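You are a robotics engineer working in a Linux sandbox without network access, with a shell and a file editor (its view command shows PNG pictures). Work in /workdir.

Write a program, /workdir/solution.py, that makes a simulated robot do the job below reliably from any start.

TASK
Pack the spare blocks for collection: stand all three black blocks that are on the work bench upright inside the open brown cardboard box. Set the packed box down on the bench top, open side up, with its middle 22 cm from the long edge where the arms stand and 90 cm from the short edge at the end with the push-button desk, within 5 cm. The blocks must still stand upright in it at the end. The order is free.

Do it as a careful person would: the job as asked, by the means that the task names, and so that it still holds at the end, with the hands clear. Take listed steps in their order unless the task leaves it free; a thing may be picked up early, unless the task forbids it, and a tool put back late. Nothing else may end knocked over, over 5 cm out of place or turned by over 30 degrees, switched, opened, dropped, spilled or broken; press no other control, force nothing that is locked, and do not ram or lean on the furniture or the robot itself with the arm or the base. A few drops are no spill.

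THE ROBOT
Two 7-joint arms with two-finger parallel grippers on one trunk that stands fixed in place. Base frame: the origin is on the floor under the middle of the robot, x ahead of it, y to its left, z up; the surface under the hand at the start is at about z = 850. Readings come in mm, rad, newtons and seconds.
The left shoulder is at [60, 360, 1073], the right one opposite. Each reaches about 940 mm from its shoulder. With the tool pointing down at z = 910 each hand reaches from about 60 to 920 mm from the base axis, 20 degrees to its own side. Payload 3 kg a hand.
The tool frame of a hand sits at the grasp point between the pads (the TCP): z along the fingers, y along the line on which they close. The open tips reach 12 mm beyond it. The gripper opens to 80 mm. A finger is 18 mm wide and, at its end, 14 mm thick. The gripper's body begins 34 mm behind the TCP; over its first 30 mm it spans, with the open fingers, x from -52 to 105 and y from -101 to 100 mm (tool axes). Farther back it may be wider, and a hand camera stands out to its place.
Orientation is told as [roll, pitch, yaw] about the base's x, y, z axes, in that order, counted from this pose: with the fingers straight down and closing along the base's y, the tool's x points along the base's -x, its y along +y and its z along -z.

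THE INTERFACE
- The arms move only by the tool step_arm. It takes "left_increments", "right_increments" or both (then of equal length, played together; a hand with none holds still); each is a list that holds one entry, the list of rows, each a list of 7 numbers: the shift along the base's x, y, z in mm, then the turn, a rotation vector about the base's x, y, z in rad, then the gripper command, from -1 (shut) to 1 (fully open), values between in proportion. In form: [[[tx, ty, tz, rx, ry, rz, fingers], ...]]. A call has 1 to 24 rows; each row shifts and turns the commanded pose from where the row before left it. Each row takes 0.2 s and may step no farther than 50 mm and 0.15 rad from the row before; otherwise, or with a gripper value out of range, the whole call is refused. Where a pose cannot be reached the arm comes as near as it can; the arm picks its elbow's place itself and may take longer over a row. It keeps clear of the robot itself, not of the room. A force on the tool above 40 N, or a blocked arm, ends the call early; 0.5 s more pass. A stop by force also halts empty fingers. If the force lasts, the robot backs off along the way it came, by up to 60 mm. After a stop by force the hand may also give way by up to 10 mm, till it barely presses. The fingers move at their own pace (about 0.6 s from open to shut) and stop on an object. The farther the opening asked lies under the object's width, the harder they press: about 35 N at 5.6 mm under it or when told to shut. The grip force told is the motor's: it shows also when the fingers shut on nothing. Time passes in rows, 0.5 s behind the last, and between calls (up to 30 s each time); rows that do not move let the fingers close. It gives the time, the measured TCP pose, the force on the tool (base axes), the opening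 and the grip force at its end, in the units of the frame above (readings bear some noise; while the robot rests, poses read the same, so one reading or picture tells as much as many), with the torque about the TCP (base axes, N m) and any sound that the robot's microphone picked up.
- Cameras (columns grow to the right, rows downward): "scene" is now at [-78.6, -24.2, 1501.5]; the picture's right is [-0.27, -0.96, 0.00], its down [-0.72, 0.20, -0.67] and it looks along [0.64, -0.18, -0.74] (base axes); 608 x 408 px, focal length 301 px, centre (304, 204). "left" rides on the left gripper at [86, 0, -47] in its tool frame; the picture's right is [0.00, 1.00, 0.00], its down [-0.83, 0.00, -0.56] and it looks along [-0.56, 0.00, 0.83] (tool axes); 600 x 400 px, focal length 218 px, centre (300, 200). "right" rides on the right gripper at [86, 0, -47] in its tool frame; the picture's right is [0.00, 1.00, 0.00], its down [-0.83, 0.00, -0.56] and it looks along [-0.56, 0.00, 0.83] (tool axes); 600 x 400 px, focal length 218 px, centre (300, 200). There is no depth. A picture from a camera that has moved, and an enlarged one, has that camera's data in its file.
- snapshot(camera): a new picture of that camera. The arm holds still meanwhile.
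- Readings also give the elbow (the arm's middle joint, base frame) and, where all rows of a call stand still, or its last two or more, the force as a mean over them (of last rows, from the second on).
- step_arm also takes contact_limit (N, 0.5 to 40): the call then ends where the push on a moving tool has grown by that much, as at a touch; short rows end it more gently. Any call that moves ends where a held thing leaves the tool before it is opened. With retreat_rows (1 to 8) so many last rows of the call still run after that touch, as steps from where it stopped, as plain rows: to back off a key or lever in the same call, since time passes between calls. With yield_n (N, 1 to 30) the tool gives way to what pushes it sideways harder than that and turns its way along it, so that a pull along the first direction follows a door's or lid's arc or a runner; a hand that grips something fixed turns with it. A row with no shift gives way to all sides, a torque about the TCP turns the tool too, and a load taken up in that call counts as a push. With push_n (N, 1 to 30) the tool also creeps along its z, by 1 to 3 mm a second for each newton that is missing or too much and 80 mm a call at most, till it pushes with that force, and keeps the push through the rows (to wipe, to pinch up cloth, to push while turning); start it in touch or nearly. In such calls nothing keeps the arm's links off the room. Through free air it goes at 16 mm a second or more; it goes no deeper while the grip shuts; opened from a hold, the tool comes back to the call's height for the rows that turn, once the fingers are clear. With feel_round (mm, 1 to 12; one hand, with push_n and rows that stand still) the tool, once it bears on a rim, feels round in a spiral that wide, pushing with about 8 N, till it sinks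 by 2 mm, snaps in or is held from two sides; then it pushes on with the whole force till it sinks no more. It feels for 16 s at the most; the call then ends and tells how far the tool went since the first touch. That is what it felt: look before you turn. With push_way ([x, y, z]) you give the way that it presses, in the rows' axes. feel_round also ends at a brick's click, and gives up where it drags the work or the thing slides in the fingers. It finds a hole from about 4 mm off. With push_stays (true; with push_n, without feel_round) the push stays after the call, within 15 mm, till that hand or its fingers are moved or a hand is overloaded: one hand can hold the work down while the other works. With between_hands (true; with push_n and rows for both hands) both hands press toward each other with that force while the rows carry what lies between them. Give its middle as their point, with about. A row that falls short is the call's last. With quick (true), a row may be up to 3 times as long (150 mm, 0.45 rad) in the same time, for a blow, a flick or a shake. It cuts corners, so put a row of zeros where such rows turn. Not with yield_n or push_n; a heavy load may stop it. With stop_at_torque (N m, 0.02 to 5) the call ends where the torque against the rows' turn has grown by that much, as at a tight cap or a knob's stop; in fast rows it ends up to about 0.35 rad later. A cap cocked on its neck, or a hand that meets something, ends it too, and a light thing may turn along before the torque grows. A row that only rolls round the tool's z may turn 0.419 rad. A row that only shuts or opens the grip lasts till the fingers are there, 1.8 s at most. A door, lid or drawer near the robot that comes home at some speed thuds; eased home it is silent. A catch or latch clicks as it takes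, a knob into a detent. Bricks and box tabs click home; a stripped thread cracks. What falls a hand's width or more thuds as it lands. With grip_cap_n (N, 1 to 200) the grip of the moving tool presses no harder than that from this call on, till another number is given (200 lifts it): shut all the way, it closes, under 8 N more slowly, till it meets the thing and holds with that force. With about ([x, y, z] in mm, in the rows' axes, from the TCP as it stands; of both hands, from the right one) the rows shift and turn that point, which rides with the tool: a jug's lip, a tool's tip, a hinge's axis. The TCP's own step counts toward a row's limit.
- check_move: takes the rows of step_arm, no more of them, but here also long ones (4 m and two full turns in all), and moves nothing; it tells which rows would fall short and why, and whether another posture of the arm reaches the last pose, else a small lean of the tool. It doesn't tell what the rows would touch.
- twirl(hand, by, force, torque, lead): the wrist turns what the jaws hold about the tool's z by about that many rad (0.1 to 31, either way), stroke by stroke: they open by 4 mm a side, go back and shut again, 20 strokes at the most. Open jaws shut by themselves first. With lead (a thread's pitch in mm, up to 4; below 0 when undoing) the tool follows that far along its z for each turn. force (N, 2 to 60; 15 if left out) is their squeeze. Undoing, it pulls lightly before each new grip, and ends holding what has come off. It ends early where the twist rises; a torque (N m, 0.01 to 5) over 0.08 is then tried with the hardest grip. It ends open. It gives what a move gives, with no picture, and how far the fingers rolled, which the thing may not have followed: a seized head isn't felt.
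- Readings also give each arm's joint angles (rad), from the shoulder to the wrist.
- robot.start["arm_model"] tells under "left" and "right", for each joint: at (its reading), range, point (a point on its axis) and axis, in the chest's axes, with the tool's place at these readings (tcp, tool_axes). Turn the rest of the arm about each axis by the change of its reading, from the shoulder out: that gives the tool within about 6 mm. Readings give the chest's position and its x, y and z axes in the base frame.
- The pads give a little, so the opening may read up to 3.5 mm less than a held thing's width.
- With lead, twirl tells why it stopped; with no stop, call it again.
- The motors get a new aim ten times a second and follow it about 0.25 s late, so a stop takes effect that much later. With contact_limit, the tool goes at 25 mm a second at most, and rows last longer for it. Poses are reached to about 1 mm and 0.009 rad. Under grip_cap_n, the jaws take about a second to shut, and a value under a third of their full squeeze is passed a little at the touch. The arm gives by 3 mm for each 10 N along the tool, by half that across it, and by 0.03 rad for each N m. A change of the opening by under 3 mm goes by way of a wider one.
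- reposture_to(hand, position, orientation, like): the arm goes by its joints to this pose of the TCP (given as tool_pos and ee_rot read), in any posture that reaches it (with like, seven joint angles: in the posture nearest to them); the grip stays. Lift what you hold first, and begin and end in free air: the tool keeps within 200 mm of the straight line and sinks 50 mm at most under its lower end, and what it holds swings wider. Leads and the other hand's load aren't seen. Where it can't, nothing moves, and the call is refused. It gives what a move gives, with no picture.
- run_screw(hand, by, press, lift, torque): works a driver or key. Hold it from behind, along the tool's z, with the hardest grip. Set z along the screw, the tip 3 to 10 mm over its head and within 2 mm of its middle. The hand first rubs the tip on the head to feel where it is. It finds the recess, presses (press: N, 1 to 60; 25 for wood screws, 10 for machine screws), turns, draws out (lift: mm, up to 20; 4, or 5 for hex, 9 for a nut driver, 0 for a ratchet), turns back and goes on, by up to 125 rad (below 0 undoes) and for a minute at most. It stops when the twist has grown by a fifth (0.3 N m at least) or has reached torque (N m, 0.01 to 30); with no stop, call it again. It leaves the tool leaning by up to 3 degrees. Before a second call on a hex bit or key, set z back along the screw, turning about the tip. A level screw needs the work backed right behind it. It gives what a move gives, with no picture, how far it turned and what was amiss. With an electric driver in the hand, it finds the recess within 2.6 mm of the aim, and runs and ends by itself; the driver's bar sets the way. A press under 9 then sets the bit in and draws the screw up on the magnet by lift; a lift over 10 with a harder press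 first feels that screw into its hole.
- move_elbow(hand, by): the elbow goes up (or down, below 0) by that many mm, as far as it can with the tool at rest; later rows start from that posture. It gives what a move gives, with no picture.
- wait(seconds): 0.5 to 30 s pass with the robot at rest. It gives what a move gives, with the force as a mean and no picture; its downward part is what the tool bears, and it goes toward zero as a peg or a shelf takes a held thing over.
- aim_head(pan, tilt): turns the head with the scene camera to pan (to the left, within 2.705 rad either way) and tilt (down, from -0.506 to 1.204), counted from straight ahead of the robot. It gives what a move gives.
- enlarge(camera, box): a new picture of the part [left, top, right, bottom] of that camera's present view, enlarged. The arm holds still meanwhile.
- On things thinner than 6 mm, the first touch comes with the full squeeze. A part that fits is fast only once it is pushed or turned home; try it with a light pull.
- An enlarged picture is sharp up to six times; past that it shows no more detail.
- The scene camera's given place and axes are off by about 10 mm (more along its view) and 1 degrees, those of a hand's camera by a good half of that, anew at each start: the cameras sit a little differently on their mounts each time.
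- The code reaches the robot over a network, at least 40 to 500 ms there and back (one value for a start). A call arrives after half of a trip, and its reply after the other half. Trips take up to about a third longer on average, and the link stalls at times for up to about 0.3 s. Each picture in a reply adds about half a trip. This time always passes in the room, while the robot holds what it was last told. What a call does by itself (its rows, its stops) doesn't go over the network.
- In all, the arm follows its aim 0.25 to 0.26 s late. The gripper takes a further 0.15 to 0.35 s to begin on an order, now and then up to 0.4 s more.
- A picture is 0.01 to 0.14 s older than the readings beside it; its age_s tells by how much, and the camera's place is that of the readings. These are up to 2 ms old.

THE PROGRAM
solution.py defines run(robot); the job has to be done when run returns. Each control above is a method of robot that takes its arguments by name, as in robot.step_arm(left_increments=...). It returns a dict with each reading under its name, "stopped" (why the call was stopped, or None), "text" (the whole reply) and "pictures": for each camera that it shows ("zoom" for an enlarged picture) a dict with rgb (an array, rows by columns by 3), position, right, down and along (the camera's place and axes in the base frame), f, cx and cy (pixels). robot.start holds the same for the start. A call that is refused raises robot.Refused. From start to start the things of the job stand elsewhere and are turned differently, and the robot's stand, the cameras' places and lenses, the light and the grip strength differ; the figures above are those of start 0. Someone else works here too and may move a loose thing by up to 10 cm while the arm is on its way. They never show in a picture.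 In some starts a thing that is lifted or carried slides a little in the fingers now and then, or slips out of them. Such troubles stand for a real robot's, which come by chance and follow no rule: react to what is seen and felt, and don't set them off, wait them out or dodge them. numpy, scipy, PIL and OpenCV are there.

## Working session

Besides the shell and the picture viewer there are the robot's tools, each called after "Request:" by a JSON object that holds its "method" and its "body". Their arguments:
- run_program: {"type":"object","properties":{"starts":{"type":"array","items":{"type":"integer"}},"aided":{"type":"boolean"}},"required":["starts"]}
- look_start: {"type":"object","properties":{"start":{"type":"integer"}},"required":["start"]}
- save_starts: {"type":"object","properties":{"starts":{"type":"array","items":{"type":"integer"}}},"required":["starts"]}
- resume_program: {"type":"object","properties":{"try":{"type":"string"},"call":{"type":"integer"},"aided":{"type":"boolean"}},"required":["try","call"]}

Start 0 reads:
time_s: 0.0
left_tool_pos: [500.0, 183.4, 1101.4]
left_ee_rot: [0.0, 0.0, 0.0]
left_force: [0.9, -1.4, 0.1]
left_ft_torque: [-0.01, -0.05, 0.04]
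left_gripper_width: 80.0
left_finger_force: 0.0
left_joint angles: [0.248, -0.244, 0.124, 2.26, 0.033, 1.126, 0.354]
left_elbow: [59.5, 347.9, 1396.9]
right_tool_pos: [582.1, -223.9, 1174.0]
right_ee_rot: [0.0, 0.0, 0.0]
right_force: [-0.7, -0.2, -0.3]
right_ft_torque: [-0.01, -0.03, -0.01]
right_gripper_width: 79.9
right_finger_force: 0.0
right_joint angles: [0.168, -0.073, 0.084, 1.89, 0.007, 1.325, 0.25]
right_elbow: [117.4, -341.3, 1393.2]
chest position: [-0.0, 0.0, 1073.2]
chest axes: [[1.0, 0.0, 0.0], [0.0, 1.0, 0.0], [0.0, 0.0, 1.0]]
head pan, tilt: [-0.276, 0.84]
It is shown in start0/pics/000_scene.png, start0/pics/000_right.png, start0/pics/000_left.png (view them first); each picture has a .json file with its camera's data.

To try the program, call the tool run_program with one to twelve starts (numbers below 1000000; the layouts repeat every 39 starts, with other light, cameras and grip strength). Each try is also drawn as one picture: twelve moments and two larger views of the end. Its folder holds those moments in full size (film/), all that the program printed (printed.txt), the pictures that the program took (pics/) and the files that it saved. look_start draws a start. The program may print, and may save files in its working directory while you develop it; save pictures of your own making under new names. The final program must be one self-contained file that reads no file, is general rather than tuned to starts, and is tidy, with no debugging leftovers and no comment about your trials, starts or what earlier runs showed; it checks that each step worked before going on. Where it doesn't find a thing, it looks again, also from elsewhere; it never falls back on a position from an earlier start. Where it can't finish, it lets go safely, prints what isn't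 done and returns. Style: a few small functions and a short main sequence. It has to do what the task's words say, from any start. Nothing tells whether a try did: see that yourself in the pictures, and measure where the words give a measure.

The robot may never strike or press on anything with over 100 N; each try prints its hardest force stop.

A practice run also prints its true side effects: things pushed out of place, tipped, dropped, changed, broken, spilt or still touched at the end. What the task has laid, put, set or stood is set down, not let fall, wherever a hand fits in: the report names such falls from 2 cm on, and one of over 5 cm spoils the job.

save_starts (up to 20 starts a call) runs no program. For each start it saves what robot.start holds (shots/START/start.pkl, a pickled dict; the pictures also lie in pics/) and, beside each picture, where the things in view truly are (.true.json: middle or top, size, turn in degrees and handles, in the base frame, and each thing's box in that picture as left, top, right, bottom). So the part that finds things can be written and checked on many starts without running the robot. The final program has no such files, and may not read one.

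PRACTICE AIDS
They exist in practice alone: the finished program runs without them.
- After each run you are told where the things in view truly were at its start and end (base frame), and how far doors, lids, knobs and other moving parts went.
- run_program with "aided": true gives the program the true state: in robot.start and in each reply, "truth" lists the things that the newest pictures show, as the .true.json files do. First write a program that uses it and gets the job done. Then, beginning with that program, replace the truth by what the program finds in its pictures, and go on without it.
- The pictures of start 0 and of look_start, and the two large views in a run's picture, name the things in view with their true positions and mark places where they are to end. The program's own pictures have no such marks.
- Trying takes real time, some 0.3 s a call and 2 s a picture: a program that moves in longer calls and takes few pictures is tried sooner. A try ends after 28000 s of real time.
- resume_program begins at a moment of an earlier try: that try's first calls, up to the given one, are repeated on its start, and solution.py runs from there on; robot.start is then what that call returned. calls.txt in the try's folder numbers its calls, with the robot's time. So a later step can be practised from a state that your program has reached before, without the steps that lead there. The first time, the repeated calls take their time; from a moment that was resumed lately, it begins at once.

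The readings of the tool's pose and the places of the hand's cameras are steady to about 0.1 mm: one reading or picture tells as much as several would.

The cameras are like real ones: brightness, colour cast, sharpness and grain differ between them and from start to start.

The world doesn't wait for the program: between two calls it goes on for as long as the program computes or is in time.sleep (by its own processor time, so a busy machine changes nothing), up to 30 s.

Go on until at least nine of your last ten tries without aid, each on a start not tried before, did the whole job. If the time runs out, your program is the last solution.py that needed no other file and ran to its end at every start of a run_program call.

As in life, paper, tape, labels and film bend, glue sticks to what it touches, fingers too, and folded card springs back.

```bash
cd /workdir; ls -laR . | head -50; cat start0/pics/*.json; nproc; free -g; python3 -c "import cv2, scipy, numpy; print(cv2.__version__, scipy.__version__, numpy.__version__)"
```

```text
.:
total 16
drwxr-xr-x  4 agent agent 4096 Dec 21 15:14 .
drwxr-xr-x 22 root  root  4096 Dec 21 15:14 ..
drwxr-xr-x  2 agent agent 4096 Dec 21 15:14 pics
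drwxr-xr-x  3 agent agent 4096 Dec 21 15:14 start0

./pics:
total 8
drwxr-xr-x 2 agent agent 4096 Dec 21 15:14 .
drwxr-xr-x 4 agent agent 4096 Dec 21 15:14 ..

./start0:
total 12
drwxr-xr-x 3 agent agent 4096 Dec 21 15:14 .
drwxr-xr-x 4 agent agent 4096 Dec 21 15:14 ..
drwxr-xr-x 2 agent agent 4096 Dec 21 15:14 pics

./start0/pics:
total 984
drwxr-xr-x 2 agent agent   4096 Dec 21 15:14 .
drwxr-xr-x 3 agent agent   4096 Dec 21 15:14 ..
-rw-r--r-- 1 agent agent    193 Jan  1  1970 000_left.json
-rw-r--r-- 1 agent agent 297704 Jan  1  1970 000_left.png
-rw-r--r-- 1 agent agent    192 Jan  1  1970 000_right.json
-rw-r--r-- 1 agent agent 324867 Jan  1  1970 000_right.png
-rw-r--r-- 1 agent agent    197 Jan  1  1970 000_scene.json
-rw-r--r-- 1 agent agent 358691 Jan  1  1970 000_scene.png
{"position": [414.6, 183.7, 1148.4], "right": [-0.0009, 1.0, 0.0004], "down": [0.8277, 0.0006, 0.5613], "along": [0.5613, 0.0009, -0.8277], "f": 218.2, "cx": 300.0, "cy": 200.0, "age_s": 0.034}{"position": [496.1, -224.3, 1221.6], "right": [-0.001, 1.0, 0.0001], "down": [0.8276, 0.0007, 0.5613], "along": [0.5613, 0.0007, -0.8276], "f": 218.2, "cx": 300.0, "cy": 200.0, "age_s": 0.04}{"position": [-78.6, -24.2, 1501.5], "right": [-0.2722, -0.9622, 0.0], "down": [-0.7165, 0.2027, -0.6674], "along": [0.6422, -0.1817, -0.7447], "f": 301.1, "cx": 304.0, "cy": 204.0, "age_s": 0.041}2
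               total        used        free      shared  buff/cache   available
Mem:               3           0           3           0           0           3
Swap:              0           0           0
4.12.0 1.16.1 2.3.5
```

View /workdir/start0/pics/000_scene.png

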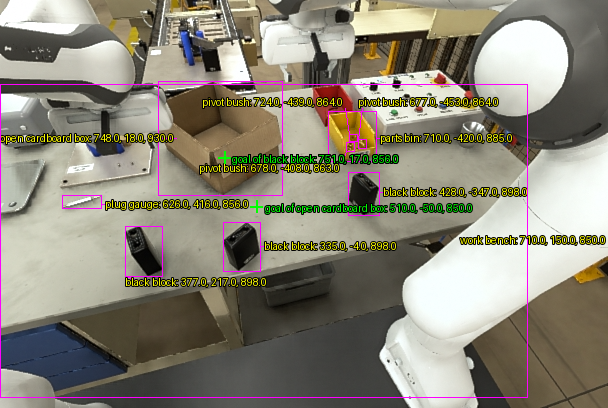

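View /workdir/start0/pics/000_right.png

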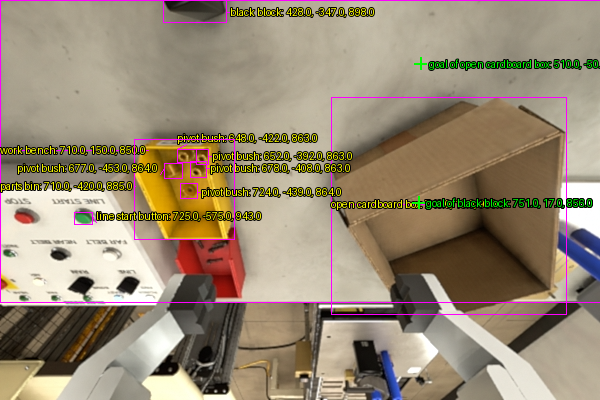

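View /workdir/start0/pics/000_left.png

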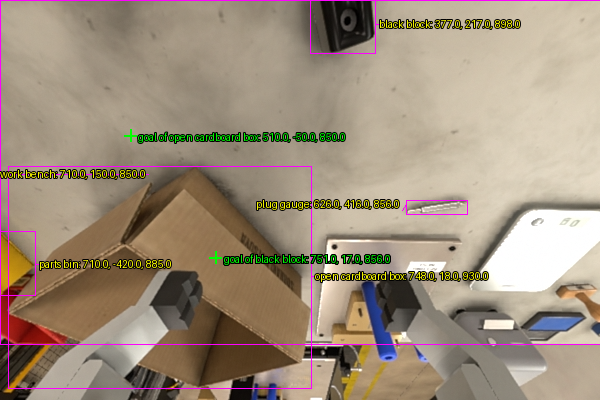

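Request:
{"method": "save_starts", "body": {"starts": [0,1,2,3,4,5,6,7,8,9,10,11,12,13,14,15,16,17,18,19]}}

```text
shots/0: start.pkl, pics/000_scene.true.json, pics/000_right.true.json, pics/000_left.true.json
shots/1: start.pkl, pics/000_scene.true.json, pics/000_right.true.json, pics/000_left.true.json
shots/2: start.pkl, pics/000_scene.true.json, pics/000_right.true.json, pics/000_left.true.json
shots/3: start.pkl, pics/000_scene.true.json, pics/000_right.true.json, pics/000_left.true.json
shots/4: start.pkl, pics/000_scene.true.json, pics/000_right.true.json, pics/000_left.true.json
shots/5: start.pkl, pics/000_scene.true.json, pics/000_right.true.json, pics/000_left.true.json
shots/6: start.pkl, pics/000_scene.true.json, pics/000_right.true.json, pics/000_left.true.json
shots/7: start.pkl, pics/000_scene.true.json, pics/000_right.true.json, pics/000_left.true.json
shots/8: start.pkl, pics/000_scene.true.json, pics/000_right.true.json, pics/000_left.true.json
shots/9: start.pkl, pics/000_scene.true.json, pics/000_right.true.json, pics/000_left.true.json
shots/10: start.pkl, pics/000_scene.true.json, pics/000_right.true.json, pics/000_left.true.json
shots/11: start.pkl, pics/000_scene.true.json, pics/000_right.true.json, pics/000_left.true.json
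shots/12: start.pkl, pics/000_scene.true.json, pics/000_right.true.json, pics/000_left.true.json
shots/13: start.pkl, pics/000_scene.true.json, pics/000_right.true.json, pics/000_left.true.json
shots/14: start.pkl, pics/000_scene.true.json, pics/000_right.true.json, pics/000_left.true.json
shots/15: start.pkl, pics/000_scene.true.json, pics/000_right.true.json, pics/000_left.true.json
shots/16: start.pkl, pics/000_scene.true.json, pics/000_right.true.json, pics/000_left.true.json
shots/17: start.pkl, pics/000_scene.true.json, pics/000_right.true.json, pics/000_left.true.json
shots/18: start.pkl, pics/000_scene.true.json, pics/000_right.true.json, pics/000_left.true.json
shots/19: start.pkl, pics/000_scene.true.json, pics/000_right.true.json, pics/000_left.true.json
```

```bash
cd /workdir; ls shots/0 shots/0/pics; cat shots/0/pics/000_scene.true.json; echo; python3 -c "
import pickle
s=pickle.load(open('shots/0/start.pkl','rb'))
for k,v in s.items():
    if k=='pictures':
        for c,p in v.items(): print(c,{a:(b if a!='rgb' else b.shape) for a,b in p.items()})
    else: print(k,repr(v))
"
```

```text
shots/0:
pics
start.pkl

shots/0/pics:
000_left.json
000_left.png
000_left.true.json
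000_right.json
000_right.png
000_right.true.json
000_scene.json
000_scene.png
000_scene.true.json
{"time_s": 0.0, "things": [{"name": "black block", "centre": [377.0, 217.0, 898.0], "size": [72.0, 36.0, 96.0], "yaw": 18.0, "tilt": 0, "foot_top_z": [850.0, 946.0], "box": [125, 226, 162, 276]}, {"name": "ship carton", "top": [751.0, 17.0, 856.0], "size": [301.0, 221.0], "yaw": -148.0}, {"name": "black block", "centre": [335.0, -4.0, 898.0], "size": [72.0, 36.0, 96.0], "yaw": 124.0, "tilt": 0, "foot_top_z": [850.0, 946.0], "box": [223, 222, 260, 271]}, {"name": "black block", "centre": [428.0, -347.0, 898.0], "size": [72.0, 36.0, 96.0], "yaw": 17.0, "tilt": 0, "foot_top_z": [850.0, 946.0], "box": [348, 172, 379, 215]}, {"name": "open cardboard box", "centre": [748.0, 18.0, 930.0], "size": [348.0, 267.0, 160.0], "yaw": -148.0, "tilt": 0, "foot_top_z": [850.0, 1010.0], "box": [158, 81, 282, 195]}, {"name": "work bench", "top": [710.0, 150.0, 850.0], "size": [2080.0, 800.0], "yaw": -90.0, "box": [0, 84, 527, 397]}, {"name": "pivot bush", "centre": [652.0, -392.0, 863.0], "size": [27.0, 27.0, 20.0], "yaw": -90.0, "tilt": 0, "foot_top_z": [853.0, 873.0]}, {"name": "plug gauge", "centre": [626.0, 416.0, 856.0], "size": [94.0, 12.0, 12.0], "yaw": -78.0, "tilt": 0, "foot_top_z": [850.0, 862.0], "box": [62, 195, 101, 208]}, {"name": "pivot bush", "centre": [678.0, -408.0, 863.0], "size": [27.0, 27.0, 20.0], "yaw": -50.0, "tilt": 0, "foot_top_z": [853.0, 873.0], "box": [346, 142, 354, 151]}, {"name": "pivot bush", "centre": [648.0, -422.0, 863.0], "size": [27.0, 27.0, 20.0], "yaw": -70.0, "tilt": 0, "foot_top_z": [853.0, 873.0]}, {"name": "parts bin", "centre": [710.0, -420.0, 885.0], "size": [110.0, 170.0, 70.0], "yaw": -90.0, "tilt": 0, "foot_top_z": [850.0, 920.0], "box": [328, 111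, 376, 161]}, {"name": "pivot bush", "centre": [677.0, -453.0, 864.0], "size": [27.0, 27.0, 20.0], "yaw": -76.0, "tilt": 104, "foot_top_z": [844.0, 883.0], "box": [358, 139, 366, 148]}, {"name": "pivot bush", "centre": [724.0, -439.0, 864.0], "size": [27.0, 27.0, 20.0], "yaw": 34.0, "tilt": 104, "foot_top_z": [844.0, 883.0], "box": [349, 134, 357, 141]}, {"name": "line start button", "centre": [725.0, -575.0, 943.0], "handles": [[725.0, -575.0, 947.0]], "moves": "slides", "axis": [0.0, 0.0, -1.0], "now": -0.0, "shut_open": [0.0, 4.0]}]}
stopped None
text 'time_s: 0.0\nleft_tool_pos: [500.0, 183.4, 1101.4]\nleft_ee_rot: [0.0, 0.0, 0.0]\nleft_force: [0.9, -1.4, 0.1]\nleft_ft_torque: [-0.01, -0.05, 0.04]\nleft_gripper_width: 80.0\nleft_finger_force: 0.0\nleft_joint angles: [0.248, -0.244, 0.124, 2.26, 0.033, 1.126, 0.354]\nleft_elbow: [59.5, 347.9, 1396.9]\nright_tool_pos: [582.1, -223.9, 1174.0]\nright_ee_rot: [0.0, 0.0, 0.0]\nright_force: [-0.7, -0.2, -0.3]\nright_ft_torque: [-0.01, -0.03, -0.01]\nright_gripper_width: 79.9\nright_finger_force: 0.0\nright_joint angles: [0.168, -0.073, 0.084, 1.89, 0.007, 1.325, 0.25]\nright_elbow: [117.4, -341.3, 1393.2]\nchest position: [-0.0, 0.0, 1073.2]\nchest axes: [[1.0, 0.0, 0.0], [0.0, 1.0, 0.0], [0.0, 0.0, 1.0]]\nhead pan, tilt: [-0.276, 0.84]'
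time_s 0.0
left_tool_pos [500.0, 183.4, 1101.4]
left_ee_rot [0.0, 0.0, 0.0]
left_force [0.9, -1.4, 0.1]
left_ft_torque [-0.01, -0.05, 0.04]
left_gripper_width 80.0
left_finger_force 0.0
left_joint angles [0.248, -0.244, 0.124, 2.26, 0.033, 1.126, 0.354]
left_elbow [59.5, 347.9, 1396.9]
right_tool_pos [582.1, -223.9, 1174.0]
right_ee_rot [0.0, 0.0, 0.0]
right_force [-0.7, -0.2, -0.3]
right_ft_torque [-0.01, -0.03, -0.01]
right_gripper_width 79.9
right_finger_force 0.0
right_joint angles [0.168, -0.073, 0.084, 1.89, 0.007, 1.325, 0.25]
right_elbow [117.4, -341.3, 1393.2]
chest position [-0.0, 0.0, 1073.2]
chest axes [[1.0, 0.0, 0.0], [0.0, 1.0, 0.0], [0.0, 0.0, 1.0]]
head pan, tilt [-0.276, 0.84]
scene {'position': array([ -78.6,  -24.2, 1501.5]), 'right': array([-0.2722, -0.9622,  0.    ]), 'down': array([-0.7165,  0.2027, -0.6674]), 'along': array([ 0.6422, -0.1817, -0.7447]), 'f': 301.1, 'cx': 304.0, 'cy': 204.0, 'age_s': 0.041, 'rgb': (408, 608, 3)}
right {'position': array([ 496.1, -224.3, 1221.6]), 'right': array([-1.e-03,  1.e+00,  1.e-04]), 'down': array([8.276e-01, 7.000e-04, 5.613e-01]), 'along': array([ 5.613e-01,  7.000e-04, -8.276e-01]), 'f': 218.2, 'cx': 300.0, 'cy': 200.0, 'age_s': 0.04, 'rgb': (400, 600, 3)}
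left {'position': array([ 414.6,  183.7, 1148.4]), 'right': array([-9.e-04,  1.e+00,  4.e-04]), 'down': array([8.277e-01, 6.000e-04, 5.613e-01]), 'along': array([ 0.5613,  0.0009, -0.8277]), 'f': 218.2, 'cx': 300.0, 'cy': 200.0, 'age_s': 0.034, 'rgb': (400, 600, 3)}
arm_model {'left': {'at': [0.24766, -0.24504, 0.12479, 2.25968, 0.03334, 1.12539, 0.3543], 'range': [[-2.86234, 2.86234], [-1.72788, 1.72788], [-2.86234, 2.86234], [0.10472, 3.03687], [-2.86234, 2.86234], [-0.57596, 3.12414], [-3.64774, 2.07694]], 'point': [[60.0, 360.0, 0.0], [60.0, 360.0, 0.0], [-14.3, 378.8, 306.6], [60.2, 349.4, 326.4], [417.5, 214.2, 235.4], [417.5, 214.2, 235.4], [500.1, 183.7, 128.4]], 'axis': [[0.0, 0.0, -1.0], [0.2451, 0.9695, 0.0], [0.2351, -0.0595, -0.9701], [0.3603, 0.9324, 0.0302], [-0.8463, 0.3131, 0.4309], [0.347, 0.9379, 0.0001], [0.0001, -0.0001, 1.0]], 'slides': [False, False, False, False, False, False, False], 'tcp': [500.0, 183.7, 28.4], 'tool_axes': [[-1.0, 0.0, 0.0001], [0.0, 1.0, 0.0001], [-0.0001, 0.0001, -1.0]]}, 'right': {'at': [0.16808, -0.07383, 0.0836, 1.88967, 0.00628, 1.32558, 0.24993], 'range': [[-2.86234, 2.86234], [-1.72788, 1.72788], [-2.86234, 2.86234], [0.10472, 3.03687], [-2.86234, 2.86234], [-0.57596, 3.12414], [-3.64774, 2.07694]], 'point': [[60.0, -360.0, 0.0], [60.0, -360.0, 0.0], [37.0, -363.9, 315.1], [116.7, -343.4, 321.2], [496.9, -245.8, 308.0], [496.9, -245.8, 308.0], [582.2, -224.0, 201.0]], 'axis': [[0.0, 0.0, 1.0], [-0.1673, 0.9859, 0.0], [-0.0728, -0.0124, 0.9973], [-0.2488, 0.9685, -0.0062], [0.9399, 0.2399, -0.2428], [-0.2473, 0.9689, 0.0], [0.0, 0.0, -1.0]], 'slides': [False, False, False, False, False, False, False], 'tcp': [582.2, -224.0, 101.0], 'tool_axes': [[-1.0, 0.0, 0.0], [0.0, 1.0, 0.0], [0.0, 0.0, -1.0]]}}
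```

Request:
{"method": "save_starts", "body": {"starts": [20,21,22,23,24,25]}}

```text
shots/20: start.pkl, pics/000_scene.true.json, pics/000_right.true.json, pics/000_left.true.json
shots/21: start.pkl, pics/000_scene.true.json, pics/000_right.true.json, pics/000_left.true.json
shots/22: start.pkl, pics/000_scene.true.json, pics/000_right.true.json, pics/000_left.true.json
shots/23: start.pkl, pics/000_scene.true.json, pics/000_right.true.json, pics/000_left.true.json
shots/24: start.pkl, pics/000_scene.true.json, pics/000_right.true.json, pics/000_left.true.json
shots/25: start.pkl, pics/000_scene.true.json, pics/000_right.true.json, pics/000_left.true.json
```

```bash
cd /workdir; cat > summ.py <<'E'
import pickle,json,glob,os
for i in range(26):
    if not os.path.exists(f'shots/{i}/start.pkl'): continue
    s=pickle.load(open(f'shots/{i}/start.pkl','rb'))
    th={}
    for c in ('scene','left','right'):
        for t in json.load(open(f'shots/{i}/pics/000_{c}.true.json'))['things']:
            th[(t['name'],tuple(t.get('centre',t.get('top'))))]=t
    print(i,'L',s['left_tool_pos'],s['left_ee_rot'],'R',s['right_tool_pos'],s['right_ee_rot'],s['head pan, tilt'],s['pictures']['scene']['f'],s['pictures']['left']['f'])
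    for (n,p),t in sorted(th.items()):
        if n in('pivot bush','line start button'): continue
        print('     ',n,p,t.get('size'),t.get('yaw'),t.get('tilt'))
E
python3 summ.py
```

```text
0 L [500.0, 183.4, 1101.4] [0.0, 0.0, 0.0] R [582.1, -223.9, 1174.0] [0.0, 0.0, 0.0] [-0.276, 0.84] 301.1 218.2
      black block (335.0, -4.0, 898.0) [72.0, 36.0, 96.0] 124.0 0
      black block (377.0, 217.0, 898.0) [72.0, 36.0, 96.0] 18.0 0
      black block (428.0, -347.0, 898.0) [72.0, 36.0, 96.0] 17.0 0
      open cardboard box (748.0, 18.0, 930.0) [348.0, 267.0, 160.0] -148.0 0
      parts bin (710.0, -420.0, 885.0) [110.0, 170.0, 70.0] -90.0 0
      plug gauge (626.0, 416.0, 856.0) [94.0, 12.0, 12.0] -78.0 0
      ship carton (751.0, 17.0, 856.0) [301.0, 221.0] -148.0 None
      work bench (710.0, 150.0, 850.0) [2080.0, 800.0] -90.0 None
1 L [656.5, 168.2, 1110.9] [0.0, 0.0, 0.0] R [634.6, -280.8, 1156.0] [0.0, 0.0, 0.0] [0.086, 0.948] 248.5 218.2
      black block (282.0, -3.0, 898.0) [72.0, 36.0, 96.0] -37.0 0
      black block (379.0, 75.0, 898.0) [72.0, 36.0, 96.0] 0.0 0
      black block (456.0, -157.0, 898.0) [72.0, 36.0, 96.0] 177.0 0
      cap screw (797.0, -453.0, 859.0) [13.0, 13.0, 38.0] 8.0 94
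      cap screw (821.0, -458.0, 859.0) [13.0, 13.0, 38.0] 20.0 94
      open cardboard box (732.0, -56.0, 930.0) [348.0, 267.0, 160.0] 59.0 0
      parts bin (660.0, -470.0, 885.0) [110.0, 170.0, 70.0] -90.0 0
      plug gauge (619.0, 335.0, 856.0) [94.0, 12.0, 12.0] -78.0 0
      ship carton (729.0, -56.0, 856.0) [301.0, 221.0] 59.0 None
      work bench (660.0, 100.0, 850.0) [2080.0, 800.0] -90.0 None
2 L [569.5, 219.9, 1132.7] [0.0, 0.0, 0.0] R [641.9, -251.7, 1076.1] [0.0, 0.0, 0.0] [0.113, 0.922] 287.9 218.2
      black block (321.0, -64.0, 898.0) [72.0, 36.0, 96.0] -89.0 0
      black block (417.0, 170.0, 898.0) [72.0, 36.0, 96.0] -98.0 0
      black block (455.0, -165.0, 898.0) [72.0, 36.0, 96.0] -67.0 0
      cap screw (867.0, -354.0, 859.0) [13.0, 13.0, 38.0] 94.0 94
      cap screw (871.0, -308.0, 859.0) [13.0, 13.0, 38.0] 20.0 94
      far belt button (815.0, -475.0, 943.0) None None None
      open cardboard box (739.0, 22.0, 930.0) [348.0, 267.0, 160.0] 81.0 0
      parts bin (710.0, -320.0, 885.0) [110.0, 170.0, 70.0] -90.0 0
      work bench (710.0, 250.0, 850.0) [2080.0, 800.0] -90.0 None
3 L [575.7, 347.2, 1124.2] [0.0, 0.0, 0.0] R [485.7, -213.6, 1074.4] [0.0, 0.0, 0.0] [0.086, 0.871] 299.7 218.2
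      black block (328.0, 245.0, 898.0) [72.0, 36.0, 96.0] -72.0 0
      black block (399.0, 40.0, 898.0) [72.0, 36.0, 96.0] -145.0 0
      black block (554.0, -41.0, 898.0) [72.0, 36.0, 96.0] -4.0 0
      open cardboard box (791.0, 4.0, 930.0) [348.0, 267.0, 160.0] -103.0 0
      parts bin (710.0, -420.0, 885.0) [110.0, 170.0, 70.0] -90.0 0
      parts scale (730.0, 640.0, 859.0) [170.0, 220.0, 18.0] -90.0 0
      parts scale tare button (644.0, 585.0, 869.0) None None None
      plug gauge (626.0, 495.0, 856.0) [94.0, 12.0, 12.0] -78.0 0
      work bench (710.0, 150.0, 850.0) [2080.0, 800.0] -90.0 None
4 L [408.0, 46.8, 1104.9] [0.0, 0.0, 0.0] R [454.2, -344.3, 1132.5] [0.0, 0.0, 0.0] [0.017, 0.887] 308.4 218.2
      black block (346.0, 9.0, 898.0) [72.0, 36.0, 96.0] 34.0 0
      black block (427.0, -202.0, 898.0) [72.0, 36.0, 96.0] -26.0 0
      black block (463.0, -354.0, 898.0) [72.0, 36.0, 96.0] 177.0 0
      open cardboard box (691.0, -58.0, 930.0) [348.0, 267.0, 160.0] -63.0 0
      parts bin (710.0, -420.0, 885.0) [110.0, 170.0, 70.0] -90.0 0
      plug gauge (626.0, 325.0, 856.0) [94.0, 12.0, 12.0] -78.0 0
      work bench (710.0, 150.0, 850.0) [2080.0, 800.0] -90.0 None
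5 L [602.1, 224.0, 1129.1] [0.0, 0.0, 0.0] R [581.0, -205.7, 1122.7] [-0.002, -0.002, -0.002] [0.188, 0.723] 230.8 218.2
      black block (449.0, -198.0, 898.0) [72.0, 36.0, 96.0] -97.0 0
      black block (484.0, 33.0, 898.0) [72.0, 36.0, 96.0] 45.0 0
      black block (586.0, 299.0, 898.0) [72.0, 36.0, 96.0] 50.0 0
      cap screw (871.0, -408.0, 859.0) [13.0, 13.0, 38.0] 20.0 94
      open cardboard box (790.0, -102.0, 930.0) [348.0, 267.0, 160.0] 46.0 0
      parts bin (710.0, -420.0, 885.0) [110.0, 170.0, 70.0] -90.0 0
      parts scale tare button (644.0, 585.0, 869.0) None None None
      plug gauge (626.0, 489.0, 856.0) [94.0, 12.0, 12.0] -78.0 0
      ship carton (787.0, -101.0, 856.0) [301.0, 221.0] 46.0 None
      work bench (710.0, 150.0, 850.0) [2080.0, 800.0] -90.0 None
6 L [586.9, 266.4, 1132.7] [0.0, 0.0, 0.0] R [477.3, -235.9, 1122.2] [0.0, 0.0, 0.0] [-0.021, 0.737] 273.4 218.2
      black block (370.0, -54.0, 898.0) [72.0, 36.0, 96.0] -97.0 0
      black block (398.0, 106.0, 898.0) [72.0, 36.0, 96.0] -113.0 0
      black block (570.0, -261.0, 898.0) [72.0, 36.0, 96.0] 163.0 0
      open cardboard box (708.0, 21.0, 930.0) [348.0, 267.0, 160.0] -55.0 0
      parts bin (710.0, -420.0, 885.0) [110.0, 170.0, 70.0] -90.0 0
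      parts scale tare button (644.0, 585.0, 869.0) None None None
      plug gauge (626.0, 441.0, 856.0) [94.0, 12.0, 12.0] -78.0 0
      ship carton (709.0, 24.0, 856.0) [301.0, 221.0] -55.0 None
7 L [592.1, 243.4, 1094.4] [0.0, 0.0, 0.0] R [598.8, -287.3, 1087.4] [0.0, 0.0, 0.0] [-0.155, 0.895] 287.7 218.2
      black block (376.0, 155.0, 898.0) [72.0, 36.0, 96.0] 160.0 0
      black block (485.0, 45.0, 898.0) [72.0, 36.0, 96.0] 167.0 0
      black block (570.0, -235.0, 898.0) [72.0, 36.0, 96.0] -9.0 0
      cap screw (886.0, -419.0, 859.0) [13.0, 13.0, 38.0] -158.0 94
      far belt button (815.0, -575.0, 943.0) None None None
      open cardboard box (779.0, 38.0, 930.0) [348.0, 267.0, 160.0] 106.0 0
      parts bin (710.0, -420.0, 885.0) [110.0, 170.0, 70.0] -90.0 0
      plug gauge (626.0, 432.0, 856.0) [94.0, 12.0, 12.0] -78.0 0
      ship carton (777.0, 35.0, 856.0) [301.0, 221.0] 106.0 None
8 L [579.5, 119.2, 1153.7] [0.0, 0.0, 0.0] R [420.1, -295.3, 1122.8] [0.0, 0.0, -0.001] [0.019, 0.908] 300.9 218.2
      black block (304.0, -82.0, 898.0) [72.0, 36.0, 96.0] -3.0 0
      black block (389.0, -305.0, 898.0) [72.0, 36.0, 96.0] -179.0 0
      black block (458.0, 201.0, 898.0) [72.0, 36.0, 96.0] 146.0 0
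      open cardboard box (749.0, -66.0, 930.0) [348.0, 267.0, 160.0] 35.0 0
      parts bin (660.0, -420.0, 885.0) [110.0, 170.0, 70.0] -90.0 0
      plug gauge (615.0, 385.0, 856.0) [94.0, 12.0, 12.0] -78.0 0
      work bench (660.0, 150.0, 850.0) [2080.0, 800.0] -90.0 None
9 L [607.7, 166.6, 1148.4] [0.0, 0.0, 0.0] R [516.4, -266.8, 1106.9] [0.0, 0.0, 0.0] [-0.038, 0.92] 228.7 218.2
      black block (334.0, -296.0, 898.0) [72.0, 36.0, 96.0] -18.0 0
      black block (350.0, 11.0, 898.0) [72.0, 36.0, 96.0] -147.0 0
      black block (510.0, 68.0, 898.0) [72.0, 36.0, 96.0] -119.0 0
      open cardboard box (787.0, -62.0, 930.0) [348.0, 267.0, 160.0] 60.0 0
      parts bin (710.0, -420.0, 885.0) [110.0, 170.0, 70.0] -90.0 0
      plug gauge (626.0, 315.0, 856.0) [94.0, 12.0, 12.0] -78.0 0
      work bench (710.0, 150.0, 850.0) [2080.0, 800.0] -90.0 None
10 L [564.8, 276.2, 1072.4] [0.0, 0.0, 0.0] R [659.1, -217.2, 1108.5] [0.0, 0.0, 0.0] [0.155, 0.923] 301.0 218.2
      black block (340.0, 199.0, 898.0) [72.0, 36.0, 96.0] 72.0 0
      black block (418.0, 91.0, 898.0) [72.0, 36.0, 96.0] 171.0 0
      black block (430.0, -165.0, 898.0) [72.0, 36.0, 96.0] -122.0 0
      cap screw (871.0, -358.0, 859.0) [13.0, 13.0, 38.0] 20.0 94
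      cap screw (886.0, -369.0, 859.0) [13.0, 13.0, 38.0] -158.0 94
      open cardboard box (679.0, 59.0, 930.0) [348.0, 267.0, 160.0] -108.0 0
      parts bin (710.0, -370.0, 885.0) [110.0, 170.0, 70.0] -90.0 0
      plug gauge (626.0, 383.0, 856.0) [94.0, 12.0, 12.0] -78.0 0
      work bench (710.0, 200.0, 850.0) [2080.0, 800.0] -90.0 None
11 L [600.3, 261.2, 1139.7] [0.0, 0.0, 0.0] R [583.4, -265.4, 1177.1] [0.0, 0.0, 0.0] [-0.178, 0.845] 270.6 218.2
      black block (373.0, 209.0, 898.0) [72.0, 36.0, 96.0] -106.0 0
      black block (394.0, 77.0, 898.0) [72.0, 36.0, 96.0] -45.0 0
      black block (412.0, -130.0, 898.0) [72.0, 36.0, 96.0] 100.0 0
      open cardboard box (794.0, 38.0, 930.0) [348.0, 267.0, 160.0] 123.0 0
      parts bin (760.0, -420.0, 885.0) [110.0, 170.0, 70.0] -90.0 0
      parts scale tare button (694.0, 585.0, 869.0) None None None
      plug gauge (607.0, 385.0, 856.0) [94.0, 12.0, 12.0] -78.0 0
12 L [605.1, 155.3, 1132.8] [0.0, 0.0, 0.0] R [463.4, -310.6, 1158.1] [0.0, 0.0, 0.0] [-0.297, 0.946] 263.0 218.2
      black block (456.0, -254.0, 898.0) [72.0, 36.0, 96.0] 110.0 0
      black block (498.0, -348.0, 898.0) [72.0, 36.0, 96.0] 144.0 0
      black block (524.0, 29.0, 898.0) [72.0, 36.0, 96.0] 72.0 0
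      open cardboard box (756.0, -65.0, 930.0) [348.0, 267.0, 160.0] -176.0 0
      parts bin (760.0, -420.0, 885.0) [110.0, 170.0, 70.0] -90.0 0
      plug gauge (638.0, 385.0, 856.0) [94.0, 12.0, 12.0] -78.0 0
      work bench (760.0, 150.0, 850.0) [2080.0, 800.0] -90.0 None
13 L [564.3, 24.7, 1072.7] [0.0, 0.0, 0.0] R [482.2, -332.2, 1163.0] [0.0, 0.0, 0.0] [-0.588, 0.853] 228.8 218.2
      black block (376.0, -248.0, 898.0) [72.0, 36.0, 96.0] -133.0 0
      black block (385.0, -384.0, 898.0) [72.0, 36.0, 96.0] 21.0 0
      black block (464.0, -14.0, 898.0) [72.0, 36.0, 96.0] 48.0 0
      open cardboard box (783.0, -121.0, 930.0) [348.0, 267.0, 160.0] 175.0 0
      parts bin (710.0, -470.0, 885.0) [110.0, 170.0, 70.0] -90.0 0
      plug gauge (626.0, 251.0, 856.0) [94.0, 12.0, 12.0] -78.0 0
      work bench (710.0, 100.0, 850.0) [2080.0, 800.0] -90.0 None
14 L [502.6, 144.3, 1168.4] [0.0, 0.0, 0.0] R [654.5, -243.6, 1130.6] [0.0, 0.0, 0.0] [0.005, 0.745] 286.2 218.2
      black block (390.0, 194.0, 898.0) [72.0, 36.0, 96.0] -46.0 0
      black block (413.0, 32.0, 898.0) [72.0, 36.0, 96.0] -170.0 0
      black block (459.0, -123.0, 898.0) [72.0, 36.0, 96.0] -1.0 0
      cap screw (867.0, -454.0, 859.0) [13.0, 13.0, 38.0] 94.0 94
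      cap screw (871.0, -408.0, 859.0) [13.0, 13.0, 38.0] 20.0 94
      cap screw (886.0, -419.0, 859.0) [13.0, 13.0, 38.0] -158.0 94
      open cardboard box (747.0, -105.0, 930.0) [348.0, 267.0, 160.0] -58.0 0
      parts bin (710.0, -420.0, 885.0) [110.0, 170.0, 70.0] -90.0 0
      ship carton (748.0, -102.0, 856.0) [301.0, 221.0] -58.0 None
      work bench (710.0, 150.0, 850.0) [2080.0, 800.0] -90.0 None
15 L [481.2, 193.1, 1074.3] [0.0, 0.0, 0.0] R [555.0, -250.7, 1128.4] [0.0, 0.0, 0.0] [-0.031, 0.925] 229.8 218.2
      black block (433.0, 18.0, 898.0) [72.0, 36.0, 96.0] -43.0 0
      black block (479.0, -213.0, 898.0) [72.0, 36.0, 96.0] 49.0 0
      black block (582.0, 162.0, 898.0) [72.0, 36.0, 96.0] -8.0 0
      cap screw (871.0, -408.0, 859.0) [13.0, 13.0, 38.0] 20.0 94
      open cardboard box (763.0, -72.0, 930.0) [348.0, 267.0, 160.0] 84.0 0
      parts bin (710.0, -420.0, 885.0) [110.0, 170.0, 70.0] -90.0 0
      plug gauge (681.0, 385.0, 856.0) [94.0, 12.0, 12.0] -78.0 0
      work bench (710.0, 150.0, 850.0) [2080.0, 800.0] -90.0 None
16 L [548.3, 117.0, 1122.9] [0.0, 0.0, 0.0] R [498.0, -401.7, 1126.1] [0.0, 0.0, 0.0] [-0.192, 0.78] 301.0 218.2
      black block (329.0, -66.0, 898.0) [72.0, 36.0, 96.0] 16.0 0
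      black block (377.0, 111.0, 898.0) [72.0, 36.0, 96.0] -140.0 0
      black block (385.0, -374.0, 898.0) [72.0, 36.0, 96.0] -150.0 0
      far belt button (815.0, -575.0, 943.0) None None None
      open cardboard box (719.0, -147.0, 930.0) [348.0, 267.0, 160.0] -30.0 0
      parts bin (710.0, -420.0, 885.0) [110.0, 170.0, 70.0] -90.0 0
      plug gauge (626.0, 238.0, 856.0) [94.0, 12.0, 12.0] -78.0 0
      stop button (725.0, -670.0, 943.0) None None None
      work bench (710.0, 150.0, 850.0) [2080.0, 800.0] -90.0 None
17 L [611.7, 39.9, 1090.6] [0.0, 0.0, 0.0] R [557.7, -390.9, 1076.5] [0.0, 0.0, 0.0] [-0.3, 0.775] 235.3 218.2
      black block (454.0, -70.0, 898.0) [72.0, 36.0, 96.0] 66.0 0
      black block (499.0, -209.0, 898.0) [72.0, 36.0, 96.0] -118.0 0
      black block (620.0, -478.0, 898.0) [72.0, 36.0, 96.0] 5.0 0
      open cardboard box (751.0, -120.0, 930.0) [348.0, 267.0, 160.0] 164.0 0
      parts bin (760.0, -470.0, 885.0) [110.0, 170.0, 70.0] -90.0 0
      plug gauge (676.0, 186.0, 856.0) [94.0, 12.0, 12.0] -78.0 0
      ship carton (752.0, -123.0, 856.0) [301.0, 221.0] 164.0 None
      stop button (775.0, -720.0, 943.0) None None None
      work bench (760.0, 100.0, 850.0) [2080.0, 800.0] -90.0 None
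18 L [623.1, 314.3, 1105.8] [0.0, 0.0, 0.0] R [601.5, -210.1, 1154.6] [0.0, 0.0, 0.0] [0.124, 0.648] 243.4 218.2
      black block (421.0, -129.0, 898.0) [72.0, 36.0, 96.0] 108.0 0
      black block (429.0, 129.0, 898.0) [72.0, 36.0, 96.0] -147.0 0
      black block (435.0, 405.0, 898.0) [72.0, 36.0, 96.0] -63.0 0
      open cardboard box (790.0, -39.0, 930.0) [348.0, 267.0, 160.0] -142.0 0
      parts bin (710.0, -420.0, 885.0) [110.0, 170.0, 70.0] -90.0 0
      parts scale (730.0, 640.0, 859.0) [170.0, 220.0, 18.0] -90.0 0
      parts scale tare button (644.0, 585.0, 869.0) None None None
      plug gauge (626.0, 486.0, 856.0) [94.0, 12.0, 12.0] -78.0 0
      ship carton (793.0, -40.0, 856.0) [301.0, 221.0] -142.0 None
      work bench (710.0, 150.0, 850.0) [2080.0, 800.0] -90.0 None
19 L [568.7, 136.1, 1077.2] [0.0, 0.0, 0.0] R [467.9, -270.0, 1154.7] [0.0, 0.0, 0.0] [-0.192, 0.764] 281.4 218.2
      black block (404.0, -291.0, 898.0) [72.0, 36.0, 96.0] -60.0 0
      black block (417.0, -7.0, 898.0) [72.0, 36.0, 96.0] 159.0 0
      black block (501.0, 120.0, 898.0) [72.0, 36.0, 96.0] -126.0 0
      open cardboard box (655.0, -185.0, 930.0) [348.0, 267.0, 160.0] 81.0 0
      parts bin (710.0, -470.0, 885.0) [110.0, 170.0, 70.0] -90.0 0
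      plug gauge (542.0, 335.0, 856.0) [94.0, 12.0, 12.0] -78.0 0
      work bench (710.0, 100.0, 850.0) [2080.0, 800.0] -90.0 None
20 L [579.6, 148.0, 1173.3] [0.0, 0.0, 0.0] R [570.1, -371.0, 1110.1] [0.0, 0.0, 0.0] [0.024, 0.829] 283.8 218.2
      black block (309.0, 146.0, 898.0) [72.0, 36.0, 96.0] 5.0 0
      black block (324.0, -119.0, 898.0) [72.0, 36.0, 96.0] 179.0 0
      black block (506.0, -337.0, 898.0) [72.0, 36.0, 96.0] -70.0 0
      cap screw (821.0, -408.0, 859.0) [13.0, 13.0, 38.0] 20.0 94
      far belt button (765.0, -575.0, 943.0) None None None
      open cardboard box (563.0, -49.0, 930.0) [348.0, 267.0, 160.0] 111.0 0
      parts bin (660.0, -420.0, 885.0) [110.0, 170.0, 70.0] -90.0 0
      ship carton (561.0, -52.0, 856.0) [301.0, 221.0] 111.0 None
      work bench (660.0, 150.0, 850.0) [2080.0, 800.0] -90.0 None
21 L [502.8, 131.5, 1076.8] [0.0, 0.0, 0.0] R [584.2, -332.5, 1152.3] [0.0, 0.0, 0.0] [0.016, 0.869] 245.9 218.2
      black block (383.0, 252.0, 898.0) [72.0, 36.0, 96.0] -24.0 0
      black block (414.0, -47.0, 898.0) [72.0, 36.0, 96.0] 21.0 0
      black block (651.0, -272.0, 898.0) [72.0, 36.0, 96.0] -148.0 0
      open cardboard box (777.0, -41.0, 930.0) [348.0, 267.0, 160.0] -13.0 0
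      parts bin (760.0, -420.0, 885.0) [110.0, 170.0, 70.0] -90.0 0
      plug gauge (676.0, 439.0, 856.0) [94.0, 12.0, 12.0] -78.0 0
      stop button (775.0, -670.0, 943.0) None None None
      work bench (760.0, 150.0, 850.0) [2080.0, 800.0] -90.0 None
22 L [445.8, 275.1, 1129.4] [0.0, 0.0, 0.0] R [680.9, -149.7, 1101.9] [0.0, 0.0, 0.0] [0.276, 0.894] 287.0 218.2
      black block (311.0, 91.0, 898.0) [72.0, 36.0, 96.0] -102.0 0
      black block (494.0, -159.0, 898.0) [72.0, 36.0, 96.0] 58.0 0
      black block (497.0, 355.0, 898.0) [72.0, 36.0, 96.0] 104.0 0
      cap screw (797.0, -353.0, 859.0) [13.0, 13.0, 38.0] 8.0 94
      cap screw (821.0, -358.0, 859.0) [13.0, 13.0, 38.0] 20.0 94
      cap screw (836.0, -369.0, 859.0) [13.0, 13.0, 38.0] -158.0 94
      open cardboard box (657.0, 56.0, 930.0) [348.0, 267.0, 160.0] 177.0 0
      parts bin (660.0, -370.0, 885.0) [110.0, 170.0, 70.0] -90.0 0
      plug gauge (613.0, 435.0, 856.0) [94.0, 12.0, 12.0] -78.0 0
      ship carton (659.0, 53.0, 856.0) [301.0, 221.0] 177.0 None
      work bench (660.0, 200.0, 850.0) [2080.0, 800.0] -90.0 None
23 L [484.8, -18.7, 1086.6] [0.0, 0.0, 0.0] R [474.1, -465.0, 1080.6] [0.0, 0.0, 0.0] [-0.154, 1.026] 237.4 218.2
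      black block (303.0, -240.0, 898.0) [72.0, 36.0, 96.0] -155.0 0
      black block (326.0, -462.0, 898.0) [72.0, 36.0, 96.0] 87.0 0
      black block (377.0, -97.0, 898.0) [72.0, 36.0, 96.0] 73.0 0
      far belt button (765.0, -625.0, 943.0) None None None
      open cardboard box (634.0, -125.0, 930.0) [348.0, 267.0, 160.0] -126.0 0
      parts bin (660.0, -470.0, 885.0) [110.0, 170.0, 70.0] -90.0 0
      plug gauge (576.0, 199.0, 856.0) [94.0, 12.0, 12.0] -78.0 0
      reset button (675.0, -815.0, 943.0) None None None
      stop button (675.0, -720.0, 943.0) None None None
      work bench (660.0, 100.0, 850.0) [2080.0, 800.0] -90.0 None
24 L [499.3, 157.2, 1081.4] [0.0, 0.0, 0.0] R [549.2, -318.0, 1093.9] [0.0, 0.0, 0.0] [-0.318, 0.792] 234.0 218.2
      black block (328.0, -187.0, 898.0) [72.0, 36.0, 96.0] -91.0 0
      black block (369.0, 47.0, 898.0) [72.0, 36.0, 96.0] 138.0 0
      black block (411.0, 139.0, 898.0) [72.0, 36.0, 96.0] 33.0 0
      far belt button (815.0, -575.0, 943.0) None None None
      open cardboard box (679.0, -78.0, 930.0) [348.0, 267.0, 160.0] -67.0 0
      parts bin (710.0, -420.0, 885.0) [110.0, 170.0, 70.0] -90.0 0
      plug gauge (626.0, 427.0, 856.0) [94.0, 12.0, 12.0] -78.0 0
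      stop button (725.0, -670.0, 943.0) None None None
      work bench (710.0, 150.0, 850.0) [2080.0, 800.0] -90.0 None
25 L [573.2, 9.6, 1142.0] [0.0, 0.0, 0.0] R [513.5, -445.7, 1087.0] [0.0, 0.0, 0.0] [-0.557, 0.616] 271.0 218.2
      black block (407.0, -293.0, 898.0) [72.0, 36.0, 96.0] -77.0 0
      black block (588.0, -85.0, 898.0) [72.0, 36.0, 96.0] -94.0 0
      black block (620.0, -492.0, 898.0) [72.0, 36.0, 96.0] 113.0 0
      far belt button (865.0, -625.0, 943.0) None None None
      open cardboard box (812.0, -177.0, 930.0) [348.0, 267.0, 160.0] 178.0 0
      parts bin (760.0, -470.0, 885.0) [110.0, 170.0, 70.0] -90.0 0
      plug gauge (676.0, 223.0, 856.0) [94.0, 12.0, 12.0] -78.0 0
      work bench (760.0, 100.0, 850.0) [2080.0, 800.0] -90.0 None
```

```bash
cd /workdir; cat > mont.py <<'E'
import sys,cv2,numpy as np
def mont(files,out,cols=3,scale=1.0):
    ims=[cv2.imread(f) if isinstance(f,str) else f for f in files]
    h=max(i.shape[0] for i in ims);w=max(i.shape[1] for i in ims)
    rows=(len(ims)+cols-1)//cols
    M=np.zeros((rows*h,cols*w,3),np.uint8)
    for k,i in enumerate(ims):
        M[k//cols*h:k//cols*h+i.shape[0],k%cols*w:k%cols*w+i.shape[1]]=i
    if scale!=1: M=cv2.resize(M,None,fx=scale,fy=scale,interpolation=cv2.INTER_AREA if scale<1 else cv2.INTER_CUBIC)
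    cv2.imwrite(out,M)
if __name__=='__main__':
    mont(sys.argv[4:],sys.argv[1],int(sys.argv[2]),float(sys.argv[3]))
E
mkdir -p v; python3 mont.py v/m.png 3 1 shots/{1,2,3,5,12,17,20,21,25}/pics/000_scene.png
```

```text
(no output)
```

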